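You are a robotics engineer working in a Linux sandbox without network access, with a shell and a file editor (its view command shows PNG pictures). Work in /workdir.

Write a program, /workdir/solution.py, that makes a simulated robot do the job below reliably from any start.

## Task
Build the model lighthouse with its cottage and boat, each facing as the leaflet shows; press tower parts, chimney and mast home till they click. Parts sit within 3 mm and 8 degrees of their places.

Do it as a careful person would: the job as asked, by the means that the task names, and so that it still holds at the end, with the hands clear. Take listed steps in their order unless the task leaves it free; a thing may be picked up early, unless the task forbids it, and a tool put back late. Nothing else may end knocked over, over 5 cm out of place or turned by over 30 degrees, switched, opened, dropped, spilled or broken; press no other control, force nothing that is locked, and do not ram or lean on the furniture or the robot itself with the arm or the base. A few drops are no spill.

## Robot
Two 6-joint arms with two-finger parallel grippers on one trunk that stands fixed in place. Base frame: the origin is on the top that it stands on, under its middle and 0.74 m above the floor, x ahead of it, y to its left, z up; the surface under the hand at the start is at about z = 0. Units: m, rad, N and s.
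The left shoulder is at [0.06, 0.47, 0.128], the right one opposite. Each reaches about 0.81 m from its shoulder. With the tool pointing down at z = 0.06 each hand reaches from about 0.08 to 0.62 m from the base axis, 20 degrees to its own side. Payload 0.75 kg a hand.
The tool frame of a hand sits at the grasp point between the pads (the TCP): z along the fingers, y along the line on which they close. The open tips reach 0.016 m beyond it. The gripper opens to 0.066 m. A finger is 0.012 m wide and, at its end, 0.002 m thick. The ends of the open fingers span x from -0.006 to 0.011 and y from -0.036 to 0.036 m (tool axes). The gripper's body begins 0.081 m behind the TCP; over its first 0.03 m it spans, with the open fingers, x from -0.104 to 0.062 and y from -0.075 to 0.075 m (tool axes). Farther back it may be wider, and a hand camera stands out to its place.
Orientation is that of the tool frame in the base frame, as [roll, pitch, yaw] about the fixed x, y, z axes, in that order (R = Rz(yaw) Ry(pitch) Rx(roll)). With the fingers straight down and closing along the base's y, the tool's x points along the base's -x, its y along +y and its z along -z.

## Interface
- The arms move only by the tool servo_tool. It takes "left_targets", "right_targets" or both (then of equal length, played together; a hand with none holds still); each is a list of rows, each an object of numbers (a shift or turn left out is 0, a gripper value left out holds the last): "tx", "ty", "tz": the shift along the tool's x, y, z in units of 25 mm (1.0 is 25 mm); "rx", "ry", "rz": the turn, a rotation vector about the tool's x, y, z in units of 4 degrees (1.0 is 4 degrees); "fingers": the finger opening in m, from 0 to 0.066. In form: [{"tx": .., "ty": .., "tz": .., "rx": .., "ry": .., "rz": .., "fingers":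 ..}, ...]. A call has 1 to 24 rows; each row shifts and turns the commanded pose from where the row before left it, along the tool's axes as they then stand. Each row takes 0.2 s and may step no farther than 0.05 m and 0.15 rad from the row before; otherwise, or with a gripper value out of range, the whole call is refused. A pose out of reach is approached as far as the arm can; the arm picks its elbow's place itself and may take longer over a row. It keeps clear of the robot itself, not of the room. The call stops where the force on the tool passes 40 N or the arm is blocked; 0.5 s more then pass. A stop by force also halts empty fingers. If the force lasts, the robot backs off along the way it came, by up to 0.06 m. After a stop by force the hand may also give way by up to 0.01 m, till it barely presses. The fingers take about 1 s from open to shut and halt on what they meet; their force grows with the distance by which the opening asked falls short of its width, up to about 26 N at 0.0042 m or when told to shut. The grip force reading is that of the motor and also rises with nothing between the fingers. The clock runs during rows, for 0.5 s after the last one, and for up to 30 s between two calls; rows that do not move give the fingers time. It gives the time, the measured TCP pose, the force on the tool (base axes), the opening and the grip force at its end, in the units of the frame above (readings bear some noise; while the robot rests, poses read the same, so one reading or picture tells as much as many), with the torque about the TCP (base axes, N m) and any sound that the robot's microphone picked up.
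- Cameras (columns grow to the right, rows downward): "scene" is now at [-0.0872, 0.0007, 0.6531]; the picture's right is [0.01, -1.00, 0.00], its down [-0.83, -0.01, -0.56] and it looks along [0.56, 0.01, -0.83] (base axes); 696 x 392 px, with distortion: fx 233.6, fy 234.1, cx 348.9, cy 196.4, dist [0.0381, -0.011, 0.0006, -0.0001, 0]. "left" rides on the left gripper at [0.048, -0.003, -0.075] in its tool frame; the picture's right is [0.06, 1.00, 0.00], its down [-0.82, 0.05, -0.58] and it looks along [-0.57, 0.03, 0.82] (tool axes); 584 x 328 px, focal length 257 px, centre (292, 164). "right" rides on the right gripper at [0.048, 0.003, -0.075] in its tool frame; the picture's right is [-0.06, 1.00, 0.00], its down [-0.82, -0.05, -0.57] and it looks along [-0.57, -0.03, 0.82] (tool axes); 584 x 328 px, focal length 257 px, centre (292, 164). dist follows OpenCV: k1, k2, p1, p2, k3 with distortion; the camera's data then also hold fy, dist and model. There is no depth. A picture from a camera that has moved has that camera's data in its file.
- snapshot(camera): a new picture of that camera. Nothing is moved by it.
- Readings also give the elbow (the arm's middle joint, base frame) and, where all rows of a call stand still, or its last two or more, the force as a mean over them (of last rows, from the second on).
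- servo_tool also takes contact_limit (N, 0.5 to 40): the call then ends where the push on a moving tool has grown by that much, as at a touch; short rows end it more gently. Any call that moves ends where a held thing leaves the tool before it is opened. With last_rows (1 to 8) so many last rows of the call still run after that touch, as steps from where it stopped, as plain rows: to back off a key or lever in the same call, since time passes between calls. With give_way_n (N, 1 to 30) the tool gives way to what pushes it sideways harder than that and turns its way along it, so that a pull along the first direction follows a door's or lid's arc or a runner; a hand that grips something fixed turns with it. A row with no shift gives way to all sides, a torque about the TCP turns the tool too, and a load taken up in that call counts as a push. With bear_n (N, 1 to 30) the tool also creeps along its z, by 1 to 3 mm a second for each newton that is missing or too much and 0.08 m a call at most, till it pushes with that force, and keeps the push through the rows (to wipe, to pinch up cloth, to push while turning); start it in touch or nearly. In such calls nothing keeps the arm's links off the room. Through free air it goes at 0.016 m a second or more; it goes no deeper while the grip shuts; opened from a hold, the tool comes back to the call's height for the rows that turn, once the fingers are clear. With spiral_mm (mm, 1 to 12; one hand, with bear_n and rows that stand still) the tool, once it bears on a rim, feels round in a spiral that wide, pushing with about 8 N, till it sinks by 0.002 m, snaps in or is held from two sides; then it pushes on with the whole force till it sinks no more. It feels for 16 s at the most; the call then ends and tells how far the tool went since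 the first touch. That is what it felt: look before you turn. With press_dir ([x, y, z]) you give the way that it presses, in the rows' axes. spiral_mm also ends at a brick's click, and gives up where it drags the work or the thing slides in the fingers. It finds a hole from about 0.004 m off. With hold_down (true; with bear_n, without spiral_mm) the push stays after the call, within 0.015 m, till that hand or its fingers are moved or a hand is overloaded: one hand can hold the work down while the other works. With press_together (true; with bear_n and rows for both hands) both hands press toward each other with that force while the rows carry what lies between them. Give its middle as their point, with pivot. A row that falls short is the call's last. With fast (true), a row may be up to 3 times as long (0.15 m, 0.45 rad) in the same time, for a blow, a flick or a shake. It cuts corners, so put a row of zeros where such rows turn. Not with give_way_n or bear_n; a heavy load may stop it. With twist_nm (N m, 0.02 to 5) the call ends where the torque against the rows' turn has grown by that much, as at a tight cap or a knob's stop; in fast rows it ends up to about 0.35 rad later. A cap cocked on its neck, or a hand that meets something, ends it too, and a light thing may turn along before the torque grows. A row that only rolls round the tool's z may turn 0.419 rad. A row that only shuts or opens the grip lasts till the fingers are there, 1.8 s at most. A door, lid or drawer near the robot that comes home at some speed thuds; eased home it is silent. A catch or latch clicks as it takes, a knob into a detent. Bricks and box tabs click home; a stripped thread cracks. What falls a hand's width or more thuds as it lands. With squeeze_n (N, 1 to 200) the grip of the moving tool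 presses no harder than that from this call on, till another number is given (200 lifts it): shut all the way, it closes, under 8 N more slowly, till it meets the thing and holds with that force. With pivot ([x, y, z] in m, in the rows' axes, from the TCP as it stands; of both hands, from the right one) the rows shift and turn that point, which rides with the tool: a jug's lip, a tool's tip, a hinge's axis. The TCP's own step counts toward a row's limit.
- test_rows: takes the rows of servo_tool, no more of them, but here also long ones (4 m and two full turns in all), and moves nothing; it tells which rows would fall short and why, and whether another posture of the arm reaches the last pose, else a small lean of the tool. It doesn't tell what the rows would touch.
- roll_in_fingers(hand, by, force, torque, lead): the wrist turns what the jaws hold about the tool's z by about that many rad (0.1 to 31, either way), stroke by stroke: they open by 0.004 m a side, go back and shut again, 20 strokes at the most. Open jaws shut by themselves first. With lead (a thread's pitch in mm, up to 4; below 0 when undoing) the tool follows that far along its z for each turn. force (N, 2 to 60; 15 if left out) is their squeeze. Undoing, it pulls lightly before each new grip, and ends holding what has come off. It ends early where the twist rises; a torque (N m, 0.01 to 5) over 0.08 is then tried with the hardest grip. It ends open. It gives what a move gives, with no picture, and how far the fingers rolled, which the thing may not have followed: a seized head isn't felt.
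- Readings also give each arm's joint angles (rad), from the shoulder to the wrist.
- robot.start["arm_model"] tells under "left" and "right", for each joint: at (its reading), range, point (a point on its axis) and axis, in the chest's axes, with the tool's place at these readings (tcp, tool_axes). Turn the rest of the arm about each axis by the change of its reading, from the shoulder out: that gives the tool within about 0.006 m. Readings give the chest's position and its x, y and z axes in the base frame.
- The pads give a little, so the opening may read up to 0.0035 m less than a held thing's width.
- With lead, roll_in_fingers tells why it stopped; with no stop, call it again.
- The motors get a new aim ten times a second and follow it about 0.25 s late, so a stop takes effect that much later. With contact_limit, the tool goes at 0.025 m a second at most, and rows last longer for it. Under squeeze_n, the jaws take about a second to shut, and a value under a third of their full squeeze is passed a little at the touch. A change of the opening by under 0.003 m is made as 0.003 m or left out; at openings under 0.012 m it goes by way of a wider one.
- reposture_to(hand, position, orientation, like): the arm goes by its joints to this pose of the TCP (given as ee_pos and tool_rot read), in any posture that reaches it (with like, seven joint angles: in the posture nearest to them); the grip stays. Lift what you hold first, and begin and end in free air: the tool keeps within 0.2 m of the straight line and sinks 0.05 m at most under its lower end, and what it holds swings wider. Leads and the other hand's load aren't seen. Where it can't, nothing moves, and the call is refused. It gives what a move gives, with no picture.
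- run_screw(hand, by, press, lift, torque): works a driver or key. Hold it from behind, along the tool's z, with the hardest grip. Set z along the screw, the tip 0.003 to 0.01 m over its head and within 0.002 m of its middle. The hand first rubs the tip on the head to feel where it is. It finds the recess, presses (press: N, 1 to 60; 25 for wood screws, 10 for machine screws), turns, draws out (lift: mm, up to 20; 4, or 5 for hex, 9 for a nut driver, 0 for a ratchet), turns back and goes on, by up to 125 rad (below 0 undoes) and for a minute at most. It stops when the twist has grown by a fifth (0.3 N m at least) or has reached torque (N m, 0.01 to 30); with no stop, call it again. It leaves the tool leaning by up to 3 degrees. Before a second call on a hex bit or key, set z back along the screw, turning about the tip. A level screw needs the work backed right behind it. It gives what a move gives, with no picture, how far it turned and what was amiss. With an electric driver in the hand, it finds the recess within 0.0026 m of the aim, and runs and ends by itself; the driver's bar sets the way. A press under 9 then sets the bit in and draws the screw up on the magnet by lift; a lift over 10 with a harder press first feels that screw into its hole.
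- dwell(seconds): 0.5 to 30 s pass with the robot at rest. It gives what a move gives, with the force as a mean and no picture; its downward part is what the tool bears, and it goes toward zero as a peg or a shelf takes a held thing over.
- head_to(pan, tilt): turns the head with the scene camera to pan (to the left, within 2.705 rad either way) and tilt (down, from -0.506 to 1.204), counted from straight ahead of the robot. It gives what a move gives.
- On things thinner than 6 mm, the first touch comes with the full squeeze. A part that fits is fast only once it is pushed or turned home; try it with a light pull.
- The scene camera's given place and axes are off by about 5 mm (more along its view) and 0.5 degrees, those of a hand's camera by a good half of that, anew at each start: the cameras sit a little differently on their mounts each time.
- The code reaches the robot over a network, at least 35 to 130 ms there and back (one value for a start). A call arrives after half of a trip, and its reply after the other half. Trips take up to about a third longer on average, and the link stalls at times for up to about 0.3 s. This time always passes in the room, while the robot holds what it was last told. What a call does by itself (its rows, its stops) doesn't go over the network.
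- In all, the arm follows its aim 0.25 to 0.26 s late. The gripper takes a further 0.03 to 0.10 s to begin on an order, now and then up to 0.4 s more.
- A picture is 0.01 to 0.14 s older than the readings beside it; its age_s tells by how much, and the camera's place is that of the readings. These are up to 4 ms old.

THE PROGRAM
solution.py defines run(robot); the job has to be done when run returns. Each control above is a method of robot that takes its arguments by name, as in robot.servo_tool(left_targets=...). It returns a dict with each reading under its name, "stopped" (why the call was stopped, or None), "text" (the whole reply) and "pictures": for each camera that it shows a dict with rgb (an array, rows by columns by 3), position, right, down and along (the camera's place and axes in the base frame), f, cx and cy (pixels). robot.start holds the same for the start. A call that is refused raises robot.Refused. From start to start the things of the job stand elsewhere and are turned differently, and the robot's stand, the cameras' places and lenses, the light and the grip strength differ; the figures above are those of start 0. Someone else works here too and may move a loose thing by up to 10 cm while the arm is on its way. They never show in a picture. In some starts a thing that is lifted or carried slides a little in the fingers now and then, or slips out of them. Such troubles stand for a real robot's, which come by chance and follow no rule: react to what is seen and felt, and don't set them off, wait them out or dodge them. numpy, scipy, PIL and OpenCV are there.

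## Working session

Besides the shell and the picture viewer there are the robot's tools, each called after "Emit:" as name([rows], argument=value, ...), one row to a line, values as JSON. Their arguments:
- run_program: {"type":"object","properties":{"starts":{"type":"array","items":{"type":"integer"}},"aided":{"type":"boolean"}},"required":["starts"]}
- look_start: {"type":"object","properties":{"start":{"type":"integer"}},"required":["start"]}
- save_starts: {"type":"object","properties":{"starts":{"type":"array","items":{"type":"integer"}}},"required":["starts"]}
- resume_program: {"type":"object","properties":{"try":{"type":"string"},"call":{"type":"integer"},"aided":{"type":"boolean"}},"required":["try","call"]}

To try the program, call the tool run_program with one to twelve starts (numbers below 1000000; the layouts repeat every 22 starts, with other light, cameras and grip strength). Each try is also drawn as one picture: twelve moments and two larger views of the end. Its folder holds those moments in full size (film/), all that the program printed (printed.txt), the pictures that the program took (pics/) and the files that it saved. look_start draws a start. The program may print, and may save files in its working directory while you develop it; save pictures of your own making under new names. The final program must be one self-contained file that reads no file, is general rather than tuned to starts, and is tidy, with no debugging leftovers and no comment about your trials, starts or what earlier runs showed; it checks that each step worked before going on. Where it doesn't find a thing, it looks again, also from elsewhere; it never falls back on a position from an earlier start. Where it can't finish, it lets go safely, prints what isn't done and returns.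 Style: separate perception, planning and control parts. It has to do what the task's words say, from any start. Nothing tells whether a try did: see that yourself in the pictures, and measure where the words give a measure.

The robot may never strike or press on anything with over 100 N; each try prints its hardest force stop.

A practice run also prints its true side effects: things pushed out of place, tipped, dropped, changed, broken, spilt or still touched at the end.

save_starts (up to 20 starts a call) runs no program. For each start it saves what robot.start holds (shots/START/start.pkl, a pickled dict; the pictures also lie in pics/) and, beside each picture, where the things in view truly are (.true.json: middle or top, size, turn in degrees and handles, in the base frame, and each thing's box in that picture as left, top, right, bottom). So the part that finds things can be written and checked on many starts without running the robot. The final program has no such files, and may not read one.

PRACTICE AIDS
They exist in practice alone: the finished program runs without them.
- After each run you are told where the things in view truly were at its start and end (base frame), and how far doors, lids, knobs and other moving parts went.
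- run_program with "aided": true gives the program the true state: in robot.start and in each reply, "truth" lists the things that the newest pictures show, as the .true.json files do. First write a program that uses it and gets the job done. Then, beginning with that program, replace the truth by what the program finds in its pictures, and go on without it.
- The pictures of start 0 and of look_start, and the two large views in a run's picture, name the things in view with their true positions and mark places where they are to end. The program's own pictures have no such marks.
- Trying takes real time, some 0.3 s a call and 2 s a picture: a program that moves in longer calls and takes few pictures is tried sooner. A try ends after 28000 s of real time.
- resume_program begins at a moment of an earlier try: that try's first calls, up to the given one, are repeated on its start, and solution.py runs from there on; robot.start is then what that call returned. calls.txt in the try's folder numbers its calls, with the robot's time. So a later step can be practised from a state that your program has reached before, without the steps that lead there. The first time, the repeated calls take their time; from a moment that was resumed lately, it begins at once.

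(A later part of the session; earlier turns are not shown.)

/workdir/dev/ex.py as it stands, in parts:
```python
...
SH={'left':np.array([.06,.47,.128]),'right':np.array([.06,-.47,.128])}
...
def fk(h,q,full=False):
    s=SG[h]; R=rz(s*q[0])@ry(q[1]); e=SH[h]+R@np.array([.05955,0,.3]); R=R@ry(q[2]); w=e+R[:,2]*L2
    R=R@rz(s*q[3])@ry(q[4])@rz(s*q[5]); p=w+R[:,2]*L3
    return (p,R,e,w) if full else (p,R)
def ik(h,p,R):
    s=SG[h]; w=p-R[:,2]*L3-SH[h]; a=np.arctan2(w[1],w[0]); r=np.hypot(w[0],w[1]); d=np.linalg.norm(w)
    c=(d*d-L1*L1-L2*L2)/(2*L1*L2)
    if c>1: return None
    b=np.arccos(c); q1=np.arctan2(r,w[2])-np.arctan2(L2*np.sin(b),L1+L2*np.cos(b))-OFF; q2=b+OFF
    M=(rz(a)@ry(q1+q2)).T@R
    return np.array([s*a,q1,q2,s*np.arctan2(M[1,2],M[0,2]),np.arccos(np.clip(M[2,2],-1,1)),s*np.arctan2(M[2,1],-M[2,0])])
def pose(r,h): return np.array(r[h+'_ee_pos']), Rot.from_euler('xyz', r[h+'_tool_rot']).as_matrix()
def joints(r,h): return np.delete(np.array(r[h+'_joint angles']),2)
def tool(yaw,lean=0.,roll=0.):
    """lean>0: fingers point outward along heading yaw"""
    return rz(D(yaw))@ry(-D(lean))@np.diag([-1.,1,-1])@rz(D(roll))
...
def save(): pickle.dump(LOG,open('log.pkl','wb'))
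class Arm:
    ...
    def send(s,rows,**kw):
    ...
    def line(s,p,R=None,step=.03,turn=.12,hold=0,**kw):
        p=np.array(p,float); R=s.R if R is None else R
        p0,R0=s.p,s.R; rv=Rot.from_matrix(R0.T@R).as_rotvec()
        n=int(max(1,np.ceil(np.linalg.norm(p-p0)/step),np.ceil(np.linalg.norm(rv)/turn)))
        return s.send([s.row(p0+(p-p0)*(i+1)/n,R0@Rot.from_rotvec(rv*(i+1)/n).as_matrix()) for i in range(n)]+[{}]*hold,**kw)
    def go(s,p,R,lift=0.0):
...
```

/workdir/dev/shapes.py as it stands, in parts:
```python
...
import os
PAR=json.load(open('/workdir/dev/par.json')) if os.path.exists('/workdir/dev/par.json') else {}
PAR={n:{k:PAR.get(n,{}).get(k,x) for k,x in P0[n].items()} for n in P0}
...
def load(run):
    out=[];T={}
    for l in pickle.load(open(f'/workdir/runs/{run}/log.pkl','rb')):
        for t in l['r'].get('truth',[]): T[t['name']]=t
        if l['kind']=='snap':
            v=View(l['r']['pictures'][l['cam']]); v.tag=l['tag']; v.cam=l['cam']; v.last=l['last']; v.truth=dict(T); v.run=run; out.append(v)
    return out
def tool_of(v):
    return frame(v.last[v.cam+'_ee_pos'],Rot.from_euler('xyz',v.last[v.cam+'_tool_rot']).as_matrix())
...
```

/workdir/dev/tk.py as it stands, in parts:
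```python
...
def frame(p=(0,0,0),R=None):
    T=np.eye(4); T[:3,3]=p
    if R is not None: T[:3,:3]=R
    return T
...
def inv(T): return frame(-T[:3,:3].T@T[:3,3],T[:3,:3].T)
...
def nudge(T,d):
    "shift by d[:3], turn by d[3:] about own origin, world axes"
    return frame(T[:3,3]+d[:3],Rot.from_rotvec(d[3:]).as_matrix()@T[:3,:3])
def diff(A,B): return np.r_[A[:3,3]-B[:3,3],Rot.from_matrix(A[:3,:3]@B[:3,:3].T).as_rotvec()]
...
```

View /workdir/pics/a.png

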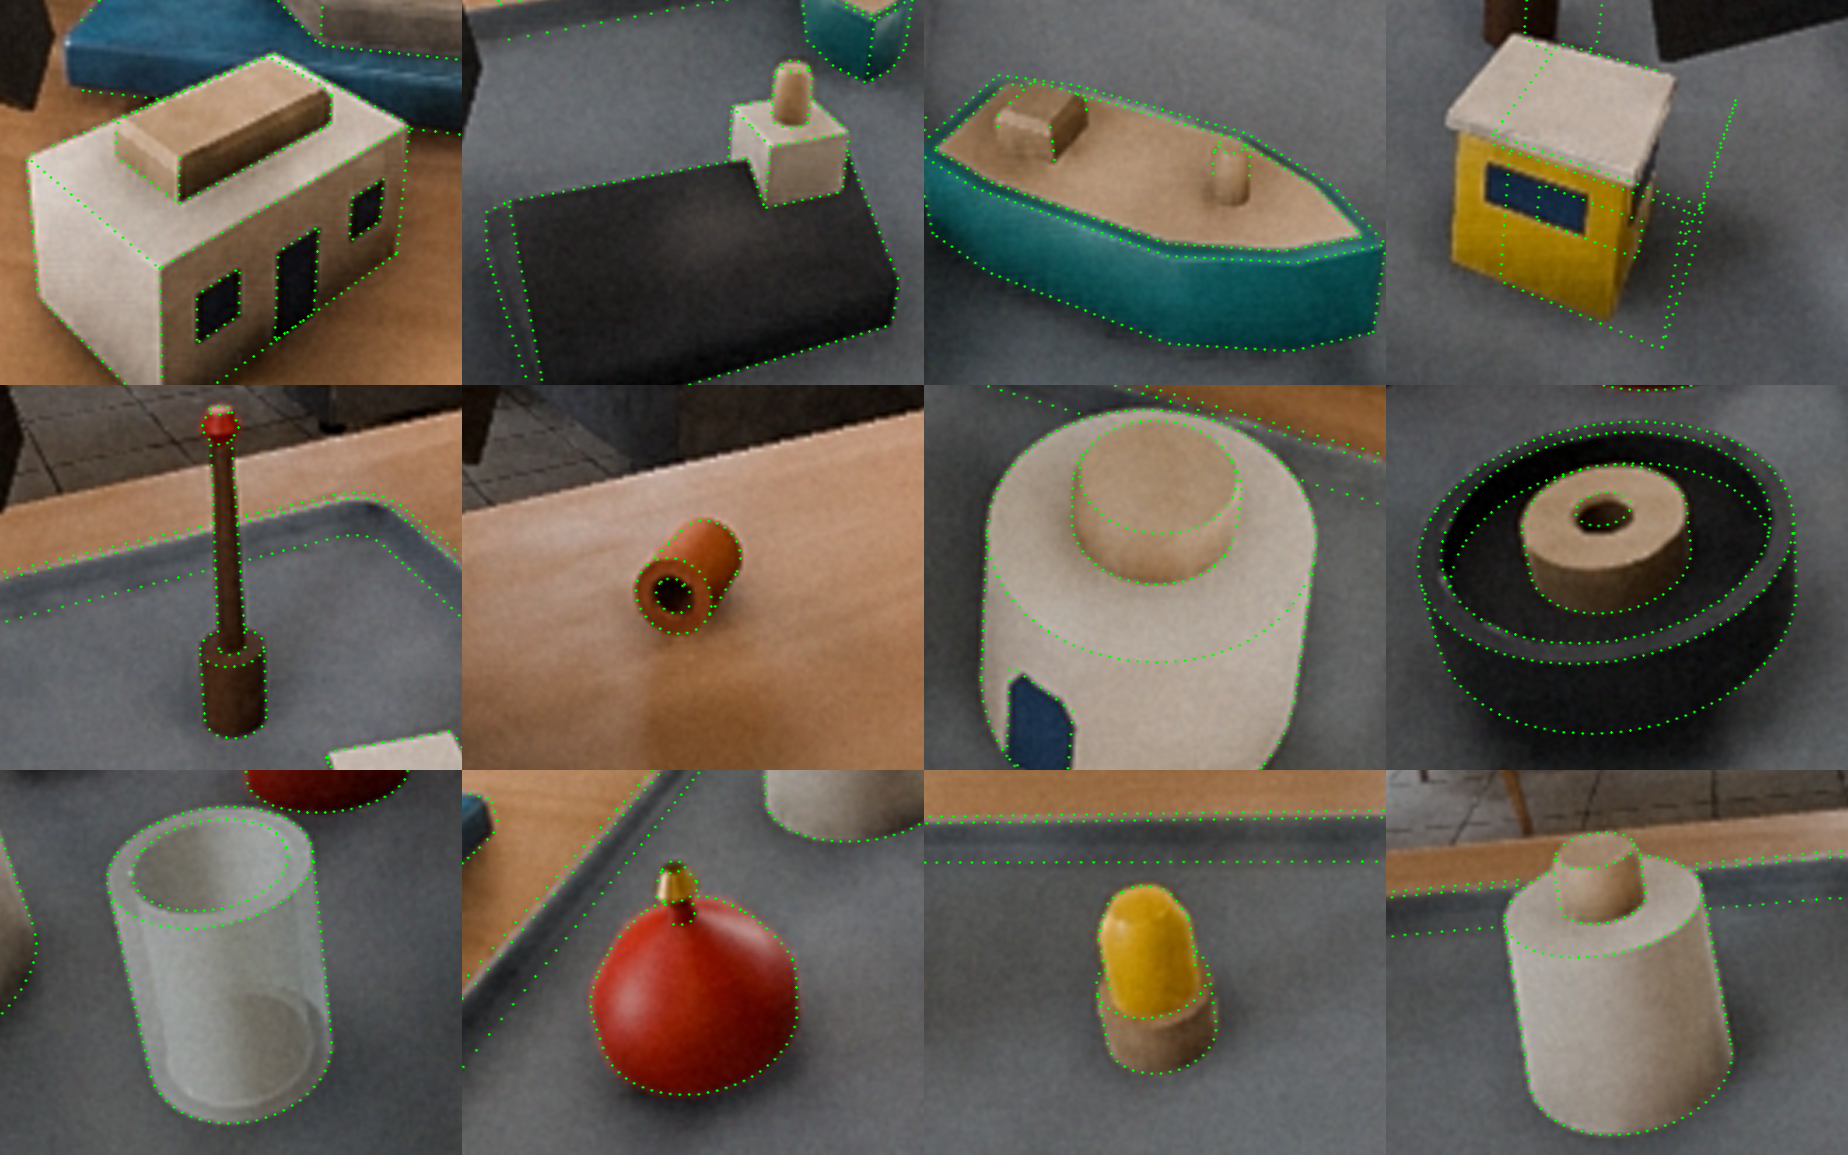

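```bash
cd /workdir/dev; cat > t3.py <<'E'
from shapes import *
import ex
from scipy.optimize import least_squares
Vs=[v for v in load('006_start0')+load('005_start0') if v.cam!='scene' and v.tag not in('fingers','hand')]
for v,(T,q) in zip(Vs,pickle.load(open('cams.pkl','rb'))): v.T=T; v.q=q
def grav(h,q):
    def U(q):
        p,R,e,w=ex.fk(h,q,True); S=ex.SH[h]
        return 9.81*(.8*(S+.7*(e-S))[2]+.32*(e+.35*(w-e))[2]+.41*(e+.83*(w-e))[2]+.12*(w+R[:,2]*.046)[2]+.6*(w+R[:,2]*.11-R[:,0]*.025)[2])
    return np.array([(U(q+d)-U(q-d))/2e-4 for d in np.eye(6)*1e-4])
for h in('left','right'):
    S=[v for v in Vs if v.cam==h and v.q>.8 and 'island' in v.tag]
    for i,v in enumerate(S): v.j=ex.joints(v.last,h); v.g=grav(h,v.j); v.s=np.sign(v.j-S[i-1].j)
    for mode in('off','grav','sign','both','sgrav','geo'):
        def res(x):
            out=[]
            for v in S:
                q=v.j; W=tool_of(v); C=inv(W)@v.T0; W0=frame(*ex.fk(h,q)); dq=x[:6].copy()
                if mode in('grav','both','geo'): dq+=x[12:18]*v.g
                if mode in('sign','both'): dq+=x[18:24]*v.s
                if mode=='sgrav': dq+=x[18:24]*np.tanh(v.g/.02)
                Wt=frame(*ex.fk(h,q+dq))@inv(W0)@W
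                if mode=='geo': Wt=nudge(Wt,np.r_[x[18:21],0,0,0]); Wt=frame(ex.SH[h],Rot.from_rotvec(x[21:24]).as_matrix())@frame(-ex.SH[h])@Wt
                d=diff(v.T,Wt@nudge(C,x[6:12])); out.append(np.r_[d[:3]*1e3,np.degrees(d[3:])*4])
            return np.r_[np.ravel(out),x[6:9]/.003,x[9:12]/.005,x[12:]/.05]
        r=least_squares(res,np.zeros(24)); print(h,mode,np.degrees(r.x[:6]).round(1),(r.x[6:9]*1e3).round(1),np.degrees(r.x[9:12]).round(1),np.degrees(r.x[12:]).round(2),'rms',(r.fun[:-18].reshape(-1,6).std(0)/[1,1,1,4,4,4]).round(2))
    print(S[0].g,np.std([v.g for v in S],0))
E
python3 t3.py; cd ..; cat > solution.py <<'E'
import sys; sys.path.insert(0,'/workdir/dev')
from ex import *
def run(robot):
    R=Arm(robot,'right'); R.quiet=True
    def rep(t,r):
        p,Q=pose(r,'right'); print(t,'cmd',np.round((R.p-p0)*1000,1),'meas',np.round((p-p0)*1000,1),'rot',np.round(np.degrees(Rot.from_matrix(Q@R.R.T).as_rotvec()),1),'F',r['right_contact_force'],r['time'],r['stopped'] or '')
    p0=np.array([.52,-.12,.15]); R.line([.42,-.33,.2]); rep('go',R.go(p0,tool(38,35)))
    for i in range(2): rep('zero',R.send([{}]*3))
    rep('dwell',robot.dwell(seconds=3))
    for i in range(6): rep('z-1',R.line(R.p+[0,0,-.001]))
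    for i in range(10): rep('z+1',R.line(R.p+[0,0,.001]))
    for i in range(4): rep('z+3',R.line(R.p+[0,0,.003]))
    for i in range(4): rep('z-3',R.line(R.p+[0,0,-.003]))
    for i in range(4): rep('x+1',R.line(R.p+[.001,0,0]))
    for i in range(7): rep('x-1',R.line(R.p+[-.001,0,0]))
    rep('up30',R.line(R.p+[0,0,.03])); rep('zero',R.send([{}]*5))
    rep('dn30',R.line(R.p+[0,0,-.03])); rep('zero',R.send([{}]*5))
    rep('up30 slow',R.line(R.p+[0,0,.03],step=.002)); rep('dn30 slow',R.line(R.p+[0,0,-.03],step=.002))
    rep('up30 lim',R.line(R.p+[0,0,.03],contact_limit=10)); rep('dn30 lim',R.line(R.p+[0,0,-.03],contact_limit=10))
    save()
E
```

```text
Traceback (most recent call last):
  File "/workdir/dev/t3.py", line 13, in <module>
    for i,v in enumerate(S): v.j=ex.joints(v.last,h); v.g=grav(h,v.j); v.s=np.sign(v.j-S[i-1].j)
                                                                                       ^^^^^^^^
AttributeError: 'View' object has no attribute 'j'
```

Emit:
run_program(starts=[0])

```text
start 0: the program ran to its end; ended at 52 s after 48 calls; force stops 0; side effects: none; picture: runs/007_start0/film.png
truly, at the start (base frame, m): model island middle [0.52, -0.01, 0.02], turned 90.0 degrees; model beacon middle [0.637, -0.3, 0.02], turned 91.0 degrees; model cottage middle [0.396, 0.059, 0.018], turned -36.0 degrees; cottage roof middle [0.422, 0.295, 0.023], turned -12.0 degrees; model fishing boat middle [0.528, 0.366, 0.018], turned -128.0 degrees; wheelhouse middle [0.603, 0.241, 0.014], turned -98.0 degrees; tower foot middle [0.441, -0.23, 0.028], turned 76.0 degrees; wide red tower ring middle [0.538, -0.384, 0.026], turned 91.0 degrees; wide white tower ring middle [0.631, -0.223, 0.026], turned 91.0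 degrees; narrow red tower ring middle [0.532, -0.299, 0.026], turned 91.0 degrees; narrow white tower ring middle [0.638, -0.378, 0.026], turned 91.0 degrees; tower gallery middle [0.438, -0.385, 0.015], turned 91.0 degrees; lantern glass middle [0.437, -0.305, 0.023], turned 91.0 degrees; lantern dome middle [0.536, -0.219, 0.024], turned 91.0 degrees; model chimney middle [0.684, 0.086, 0.007], turned -141.0 degrees; model mast middle [0.627, 0.204, 0.036], turned 89.0 degrees
truly, at the end (base frame, m): model island middle [0.52, -0.01, 0.02], turned 90.0 degrees; model beacon middle [0.637, -0.3, 0.02], turned 91.0 degrees; model cottage middle [0.396, 0.059, 0.018], turned -36.0 degrees; cottage roof middle [0.422, 0.295, 0.023], turned -12.0 degrees; model fishing boat middle [0.528, 0.366, 0.018], turned -128.0 degrees; wheelhouse middle [0.603, 0.241, 0.014], turned -98.0 degrees; tower foot middle [0.441, -0.23, 0.028], turned 76.0 degrees; wide red tower ring middle [0.538, -0.384, 0.026], turned 91.0 degrees; wide white tower ring middle [0.631, -0.223, 0.026], turned 91.0 degrees; narrow red tower ring middle [0.532, -0.299, 0.026], turned 91.0 degrees; narrow white tower ring middle [0.638, -0.378, 0.026], turned 91.0 degrees; tower gallery middle [0.438, -0.385, 0.015], turned 91.0 degrees; lantern glass middle [0.437, -0.305, 0.023], turned 91.0 degrees; lantern dome middle [0.536, -0.219, 0.024], turned 91.0 degrees; model chimney middle [0.684, 0.086, 0.007], turned -141.0 degrees; model mast middle [0.627, 0.204, 0.036], turned 89.0 degrees
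 -4.4, -3.8] 25.5 
z-3 cmd [ 0. -0. 13.] meas [-0.7  1.2 10.3] rot [-0.1  0.4  0.1] F [0.2, -0.7, 0.6] 26.3 
z-3 cmd [ 0. -0. 10.] meas [-0.1  1.5  9.5] rot [0.1 0.2 0. ] F [3.9, 3.1, 3.1] 27.0 
z-3 cmd [ 0. -0.  7.] meas [0.4 1.3 8.6] rot [ 0.2  0.  -0.1] F [4.1, 1.9, 2.2] 27.8 
z-3 cmd [ 0. -0.  4.] meas [0.4 1.  6.5] rot [ 0.2 -0.  -0.1] F [2.9, 1.7, 4.4] 28.6 
x+1 cmd [ 1. -0.  4.] meas [0.4 1.  6.5] rot [ 0.2 -0.  -0.1] F [2.0, 1.3, 3.0] 29.4 
x+1 cmd [ 2. -0.  4.] meas [0.5 1.1 6.5] rot [ 0.2 -0.1 -0.2] F [-1.8, -1.4, 2.8] 30.2 
x+1 cmd [ 3. -0.  4.] meas [0.1 1.  5.2] rot [0.2 0.  0. ] F [-6.9, -4.1, -0.6] 31.0 
x+1 cmd [ 4. -0.  4.] meas [0.3 1.3 3.6] rot [0.1 0.2 0. ] F [-9.9, -7.1, -1.2] 31.8 
x-1 cmd [ 3. -0.  4.] meas [0.4 1.4 3.8] rot [0.1 0.1 0. ] F [-11.1, -6.7, -2.1] 32.5 
x-1 cmd [ 2. -0.  4.] meas [0.4 1.4 3.7] rot [0.1 0.1 0. ] F [-6.1, -4.4, -0.8] 33.3 
x-1 cmd [ 1. -0.  4.] meas [0.5 1.5 3.8] rot [0.1 0.1 0. ] F [1.0, 1.4, 2.6] 34.1 
x-1 cmd [ 0. -0.  4.] meas [0.6 1.5 3.2] rot [0.2 0.1 0. ] F [4.2, 2.3, 3.2] 34.9 
x-1 cmd [-1. -0.  4.] meas [0.1 1.1 2.1] rot [0.1 0.1 0. ] F [4.5, 3.2, 1.4] 35.7 
x-1 cmd [-2. -0.  4.] meas [-0.2  0.9  1.6] rot [0.1 0.2 0. ] F [6.0, 3.7, 2.1] 36.5 
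x-1 cmd [-3. -0.  4.] meas [-1.   0.  -0.7] rot [-0.1  0.4 -0.1] F [7.8, 5.8, 2.3] 37.2 
up30 cmd [-3. -0. 34.] meas [-3.1 -0.8 18.2] rot [-0.7  1.2 -0.1] F [2.6, 0.8, -4.2] 38.0 
zero cmd [-3. -0. 34.] meas [-3.1 -0.8 18.7] rot [-0.7  1.2 -0.1] F [2.0, 0.7, -5.4] 39.8 
dn30 cmd [-3. -0.  4.] meas [-0.5  0.3  8.9] rot [ 0.3 -0.3 -0.2] F [-0.2, 0.5, 3.8] 40.6 
zero cmd [-3. -0.  4.] meas [-0.5  0.3  8. ] rot [ 0.3 -0.3 -0.3] F [0.7, 0.1, 5.0] 42.1 
up30 slow cmd [-3. -0. 34.] meas [-3.   0.3 19. ] rot [-0.7  1.1 -0.1] F [2.0, 1.6, -4.9] 45.7 
dn30 slow cmd [-3. -0.  4.] meas [-2.7 -0.5  3.3] rot [-0.   0.1 -0.3] F [0.9, 1.4, 2.7] 49.3 
up30 lim cmd [-3. -0. 34.] meas [-2.6  0.6 21.9] rot [-0.6  1.   0.1] F [-1.7, 0.1, -4.9] 51.1 
r [ 0.517 -0.12   0.154] err [ 0.4  0.1 15.4] [-0.5  1.1  0.1] stopped in row 1 (right hand): the force on the tool changed by as much as was asked; the commanded pose now lies on the row's line, as far along as the tool got [ 0.65  0.39  1.34  0.02  0.82 -0.02] [2.7, 1.5, 0.5] 0.066
dn30 lim cmd [-3. -0.  4.] meas [-2.6  0.1 19.4] rot [-0.5  1.1  0.1] F [2.7, 1.5, 0.5] 52.3 stopped in row 1 (right hand): the force on the tool changed by as much as was asked; the commanded pose now lies on the row's line, as far along as the tool got
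```

```bash
cd /workdir; head -32 runs/007_start0/printed.txt
```

```text
go cmd [ 0. -0. -0.] meas [-5.8 -3.5 -1.2] rot [-0.3  0.4 -0.2] F [-9.3, -5.7, -1.7] 3.8 
zero cmd [ 0. -0. -0.] meas [-5.4 -3.2 -1.1] rot [-0.1  0.3 -0.2] F [-8.4, -6.4, 0.0] 5.0 
zero cmd [ 0. -0. -0.] meas [-5.4 -3.2 -1.1] rot [-0.1  0.3 -0.2] F [-8.1, -6.9, -0.9] 6.2 
dwell cmd [ 0. -0. -0.] meas [-5.4 -3.2 -1.1] rot [-0.1  0.3 -0.2] F [-9.7, -6.6, -0.7] 9.8 
z-1 cmd [ 0. -0. -1.] meas [-4.8 -2.7 -3. ] rot [-0.2  0.4 -0.2] F [-8.6, -5.9, -0.7] 10.6 
z-1 cmd [ 0. -0. -2.] meas [-4.4 -2.4 -3.1] rot [-0.1  0.3 -0.2] F [-9.5, -6.8, 0.4] 11.4 
z-1 cmd [ 0. -0. -3.] meas [-4.2 -2.3 -3.8] rot [-0.1  0.3 -0.2] F [-8.8, -5.5, 0.4] 12.1 
z-1 cmd [ 0. -0. -4.] meas [-3.7 -2.2 -4.2] rot [-0.1  0.3 -0.2] F [-9.1, -6.7, -0.7] 12.9 
z-1 cmd [ 0. -0. -5.] meas [-3.6 -2.1 -5.4] rot [-0.1  0.4 -0.1] F [-8.2, -6.8, 0.1] 13.7 
z-1 cmd [ 0. -0. -6.] meas [-3.  -1.6 -6.1] rot [-0.   0.3 -0.1] F [-7.9, -4.1, 0.3] 14.5 
z+1 cmd [ 0. -0. -5.] meas [-3.1 -1.4 -6.1] rot [-0.   0.3  0. ] F [-9.4, -5.7, -0.1] 15.3 
z+1 cmd [ 0. -0. -4.] meas [-2.3 -0.6 -4.7] rot [0.1 0.1 0. ] F [-9.3, -7.0, -2.4] 16.1 
z+1 cmd [ 0. -0. -3.] meas [-2.  -0.7 -3.6] rot [0.1 0.1 0. ] F [-7.8, -7.3, -1.9] 16.8 
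z+1 cmd [ 0. -0. -2.] meas [-1.9 -0.5 -2.9] rot [0.1 0.1 0. ] F [-9.1, -5.9, -3.1] 17.6 
z+1 cmd [ 0. -0. -1.] meas [-2.2 -0.8 -3. ] rot [-0.   0.3  0. ] F [-6.8, -6.1, -2.9] 18.4 
z+1 cmd [ 0. -0. -0.] meas [-2.  -0.3 -1.3] rot [0.1 0.2 0. ] F [-8.4, -6.0, -2.9] 19.2 
z+1 cmd [ 0. -0.  1.] meas [-2.  -0.3 -1.2] rot [0.1 0.2 0. ] F [-7.9, -5.9, -3.1] 20.0 
z+1 cmd [ 0. -0.  2.] meas [-1.6 -0.1 -0.2] rot [0.1 0.2 0. ] F [-5.7, -4.3, -3.2] 20.8 
z+1 cmd [ 0. -0.  3.] meas [-1.8 -0.2 -0.3] rot [-0.   0.3  0. ] F [-3.0, -3.4, -2.4] 21.6 
z+1 cmd [ 0. -0.  4.] meas [-1.9  0.1  1. ] rot [-0.   0.3  0. ] F [-7.7, -6.1, -3.1] 22.3 
z+3 cmd [ 0. -0.  7.] meas [-2.1 -0.3  2.3] rot [-0.1  0.4  0. ] F [-6.6, -5.3, -3.5] 23.1 
z+3 cmd [ 0. -0. 10.] meas [-1.7  0.3  5.3] rot [-0.1  0.4  0. ] F [-6.6, -4.5, -3.6] 23.9 
z+3 cmd [ 0. -0. 13.] meas [-0.6  0.9  8.8] rot [-0.1  0.5  0.1] F [-6.3, -5.2, -3.5] 24.7 
z+3 cmd [ 0. -0. 16.] meas [-1.   1.1 10. ] rot [-0.2  0.5  0.1] F [-5.5, -4.4, -3.8] 25.5 
z-3 cmd [ 0. -0. 13.] meas [-0.7  1.2 10.3] rot [-0.1  0.4  0.1] F [0.2, -0.7, 0.6] 26.3 
z-3 cmd [ 0. -0. 10.] meas [-0.1  1.5  9.5] rot [0.1 0.2 0. ] F [3.9, 3.1, 3.1] 27.0 
z-3 cmd [ 0. -0.  7.] meas [0.4 1.3 8.6] rot [ 0.2  0.  -0.1] F [4.1, 1.9, 2.2] 27.8 
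z-3 cmd [ 0. -0.  4.] meas [0.4 1.  6.5] rot [ 0.2 -0.  -0.1] F [2.9, 1.7, 4.4] 28.6 
x+1 cmd [ 1. -0.  4.] meas [0.4 1.  6.5] rot [ 0.2 -0.  -0.1] F [2.0, 1.3, 3.0] 29.4 
x+1 cmd [ 2. -0.  4.] meas [0.5 1.1 6.5] rot [ 0.2 -0.1 -0.2] F [-1.8, -1.4, 2.8] 30.2 
x+1 cmd [ 3. -0.  4.] meas [0.1 1.  5.2] rot [0.2 0.  0. ] F [-6.9, -4.1, -0.6] 31.0 
x+1 cmd [ 4. -0.  4.] meas [0.3 1.3 3.6] rot [0.1 0.2 0. ] F [-9.9, -7.1, -1.2] 31.8 
```

```bash
cd /workdir/dev; sed -i 's/v.s=np.sign(v.j-S\[i-1\].j)/v.s=np.sign(v.j-ex.joints(S[i-1].last,h))/' t3.py; python3 t3.py; python3 - <<'E'
from ex import *
np.set_printoptions(precision=1)
L=pickle.load(open('../runs/007_start0/log.pkl','rb'))
q0=ik('right',*L[1]['cmd'])
for l in L[1:]:
    qc=ik('right',*l['cmd']); qm=ik('right',*pose(l['r'],'right'))
    print(((qc-q0)*1e3)[[1,2,4]],((qm-q0)*1e3)[[1,2,4]],((qc-qm)*1e3).round().astype(int))
E
```

```text
left off [ 1.9 -0.8  1.4 -3.4 -3.1 -0.5] [ 3.5 -1.9 -2.5] [ 0.4 -0.1  0. ] [0. 0. 0. 0. 0. 0. 0. 0. 0. 0. 0. 0.] rms [0.93 2.02 0.85 0.14 0.29 0.35]
left grav [ 1.9 -1.3 -2.  -3.4 -2.9 -0.5] [ 3.3 -1.8 -2.2] [ 0.4 -0.1  0. ] [-0.   -0.05 -0.95 -0.61  1.01  3.36  0.    0.    0.    0.    0.    0.  ] rms [0.89 1.92 0.77 0.26 0.24 0.28]
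left sign [ 1.9 -0.9  1.5 -3.4 -3.2 -0.5] [ 3.4 -1.7 -2.1] [ 0.3 -0.1  0. ] [-0.   -0.   -0.   -0.   -0.   -0.    0.03 -0.04 -0.16 -0.03 -0.07  0.13] rms [0.94 1.94 0.77 0.18 0.25 0.35]
left both [ 1.9 -1.2 -1.  -3.3 -2.9 -0.5] [ 3.3 -1.7 -1.9] [ 0.4 -0.1  0. ] [ 0.   -0.03 -0.71 -0.59  1.    2.93  0.03 -0.04 -0.11  0.02 -0.05  0.09] rms [0.89 1.86 0.79 0.26 0.23 0.28]
left sgrav [ 1.9 -0.9  1.4 -3.4 -2.7 -0.4] [ 3.5 -1.8 -2.4] [ 0.3 -0.1  0. ] [ 0.   -0.   -0.   -0.   -0.   -0.   -0.    0.    0.   -0.12  0.42  0.29] rms [0.9  2.06 0.82 0.22 0.27 0.26]
left geo [ 1.1  0.4 -0.1 -3.1 -2.5 -1.4] [ 3.1 -1.4 -1.4] [0.4 0.  0. ] [ 0.    0.01  0.15 -0.36 -0.36  0.7  -0.64 -0.04 -0.06 -0.1   0.04  0.  ] rms [0.41 0.65 0.3  0.07 0.11 0.06]
[ 0.     -5.1837 -3.3557  0.1897 -0.1436 -0.0013] [0.     0.8632 0.1181 0.2475 0.1273 0.0463]
right off [-2.4 -0.4  0.1  6.5  1.1 -2.7] [ 1.1  0.3 -0.6] [-0.2 -0.3 -0. ] [0. 0. 0. 0. 0. 0. 0. 0. 0. 0. 0. 0.] rms [0.91 1.02 1.04 0.37 0.23 0.22]
right grav [-2.4 -1.2  2.3  6.6  1.4 -2.7] [1.1 0.2 0.2] [-0.2 -0.3 -0. ] [ 0.   -0.1   0.57 -0.51  0.84  0.48  0.    0.    0.    0.    0.    0.  ] rms [1.1  0.96 0.87 0.29 0.28 0.19]
right sign [-2.4 -0.4  0.1  6.5  1.1 -2.7] [ 1.1  0.3 -0.4] [-0.2 -0.3 -0. ] [ 0.    0.   -0.   -0.   -0.   -0.    0.    0.04  0.02 -0.05  0.01  0.  ] rms [0.94 1.01 1.02 0.36 0.24 0.21]
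right both [-2.5 -1.4  2.3  6.6  1.5 -2.7] [1.2 0.1 0.6] [-0.2 -0.3  0. ] [-0.   -0.12  0.57 -0.52  1.13  0.47  0.03  0.01  0.04  0.   -0.06 -0.  ] rms [1.14 0.98 0.85 0.29 0.27 0.19]
right sgrav [-2.4 -0.4  0.1  6.5  1.3 -2.7] [ 1.   0.2 -0.4] [-0.2 -0.3 -0. ] [ 0.    0.   -0.   -0.   -0.    0.   -0.   -0.    0.   -0.12  0.19 -0.01] rms [0.91 1.04 1.06 0.32 0.27 0.2 ]
right geo [-1.6 -0.7 -0.8  5.9  1.3 -1.7] [ 0.6  0.8 -0.7] [-0.1 -0.3 -0. ] [ 0.   -0.04 -0.05 -0.13 -0.05 -0.05  0.15 -0.36 -0.21  0.26  0.28 -0.  ] rms [0.37 0.37 0.31 0.09 0.1  0.06]
[ 0.     -6.8848 -3.7482 -0.2658 -0.3413  0.0021] [0.     0.6394 0.1057 0.2801 0.1375 0.0509]
[0. 0. 0.] [-17.7  28.7  -2.1] [ -2  18 -29   2   2  -6]
[0. 0. 0.] [-17.5  29.2  -5.8] [ -2  18 -29   2   6  -6]
[0. 0. 0.] [-17.5  29.2  -5.8] [ -2  18 -29   2   6  -6]
[ 0.8  2.2 -3. ] [-12.4  26.8  -6.6] [ -2  13 -25   2   4  -6]
[ 1.6  4.3 -5.9] [-11.6  26.6  -9.2] [ -2  13 -22   2   3  -6]
[ 2.4  6.4 -8.9] [-10.2  26.9 -10.9] [ -2  13 -21   2   2  -6]
[  3.2   8.6 -11.8] [ -8.4  25.3 -11.1] [ -1  12 -17   2  -1  -5]
[  4.1  10.7 -14.7] [ -6.9  27.1 -14.3] [  0  11 -16  -2   0  -2]
[  4.9  12.8 -17.7] [ -4.5  26.6 -18.2] [ -1   9 -14  -2   1  -2]
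[  4.1  10.7 -14.7] [ -4.4  26.4 -18.1] [ -1   8 -16  -4   3   1]
[  3.2   8.6 -11.8] [ -3.6  21.9 -18.4] [ -1   7 -13  -3   7   1]
[ 2.4  6.4 -8.9] [ -3.9  18.7 -14.8] [  0   6 -12  -4   6   1]
[ 1.6  4.3 -5.9] [ -3.9  16.1 -12.3] [  0   5 -12  -4   6   1]
[ 0.8  2.2 -3. ] [-3.4 14.1 -6.8] [  0   4 -12  -4   4   1]
[0. 0. 0.] [-4.1 10.2 -4.2] [ -1   4 -10  -3   4   0]
[-0.8 -2.2  3. ] [-4.2 10.  -3.9] [ -1   3 -12  -3   7   0]
[-1.6 -4.4  5.9] [-3.5  5.5 -0.1] [ -1   2 -10  -3   6   1]
[-2.3 -6.6  8.9] [-3.2  4.6  2.5] [ -1   1 -11  -3   6   0]
[-3.1 -8.8 11.9] [-3.9  1.3  6.5] [ -2   1 -10  -3   5  -1]
[ -5.3 -15.5  20.8] [-4.9 -2.8 14.6] [ -1   0 -13  -3   6   0]
[ -7.4 -22.3  29.8] [ -4.8 -13.2  24.9] [-2 -3 -9 -2  5 -1]
[ -9.5 -29.3  38.8] [ -2.5 -29.1  39.6] [-1 -7  0 -5 -1  3]
[-11.4 -36.4  47.9] [ -3.5 -32.   44.4] [-2 -8 -4 -3  3  0]
[ -9.5 -29.3  38.8] [ -3.7 -32.   42.6] [-1 -6  3 -4 -4  2]
[ -7.4 -22.3  29.8] [ -3.3 -27.9  33.1] [-2 -4  6 -2 -3 -1]
[ -5.3 -15.5  20.8] [ -3.7 -22.7  24.2] [-1 -2  7 -1 -3 -3]
[-3.1 -8.8 11.9] [ -3.3 -15.8  15.9] [-1  0  7 -1 -4 -4]
[ -0.3 -13.1  13.5] [ -3.3 -15.8  15.9] [-2  3  3  0 -2 -6]
[  2.4 -17.5  15.1] [ -2.8 -16.5  16.2] [-4  5 -1  4 -1 -9]
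[  5.2 -21.9  16.7] [ -2.6 -12.8  13.3] [-4  8 -9  0  3 -5]
[  7.9 -26.2  18.4] [  1.6 -15.6  15.9] [ -6   6 -11   1   2  -7]
[  5.2 -21.9  16.7] [  1.  -14.5  13.4] [-5  4 -7  0  3 -5]
[  2.4 -17.5  15.1] [  1.1 -14.3  13.1] [-3  1 -3 -1  2 -3]
[ -0.3 -13.1  13.5] [  1.5 -15.3  13.7] [-2 -2  2 -2  0 -1]
[-3.1 -8.8 11.9] [  1.8 -13.3  10.4] [-1 -5  4 -3  1  1]
[-5.8 -4.5 10.3] [ 0.9 -8.5  7.5] [ 1 -7  4 -5  3  3]
[-8.6 -0.2  8.7] [ 1.  -7.7  8.7] [  2 -10   8  -6   0   4]
[-11.3   4.1   7.1] [ 1.1 -2.   7.8] [  3 -12   6  -5  -1   3]
[-29.8 -68.5  98.2] [-10.4 -54.9  90.2] [  2 -19 -14  -3   8   1]
[-29.8 -68.5  98.2] [-10.7 -56.1  91.7] [  2 -19 -12  -3   7   1]
[-11.3   4.1   7.1] [-10.9 -10.4  14.1] [ 3  0 15 -1 -7  0]
[-11.3   4.1   7.1] [-10.2  -8.4  11.4] [ 2 -1 13  1 -4 -3]
[-29.8 -68.5  98.2] [ -9.3 -58.6  90.8] [  0 -21 -10  -2   7  -1]
[-11.3   4.1   7.1] [-10.1   3.9   7.9] [ 1 -1  0  2 -1 -6]
[-29.8 -68.5  98.2] [-10.2 -66.3  97.4] [  1 -20  -2  -6   1   5]
[-11.3   4.1   7.1] [-10.4 -57.2  87.5] [  2  -1  61  -7 -80   5]
```

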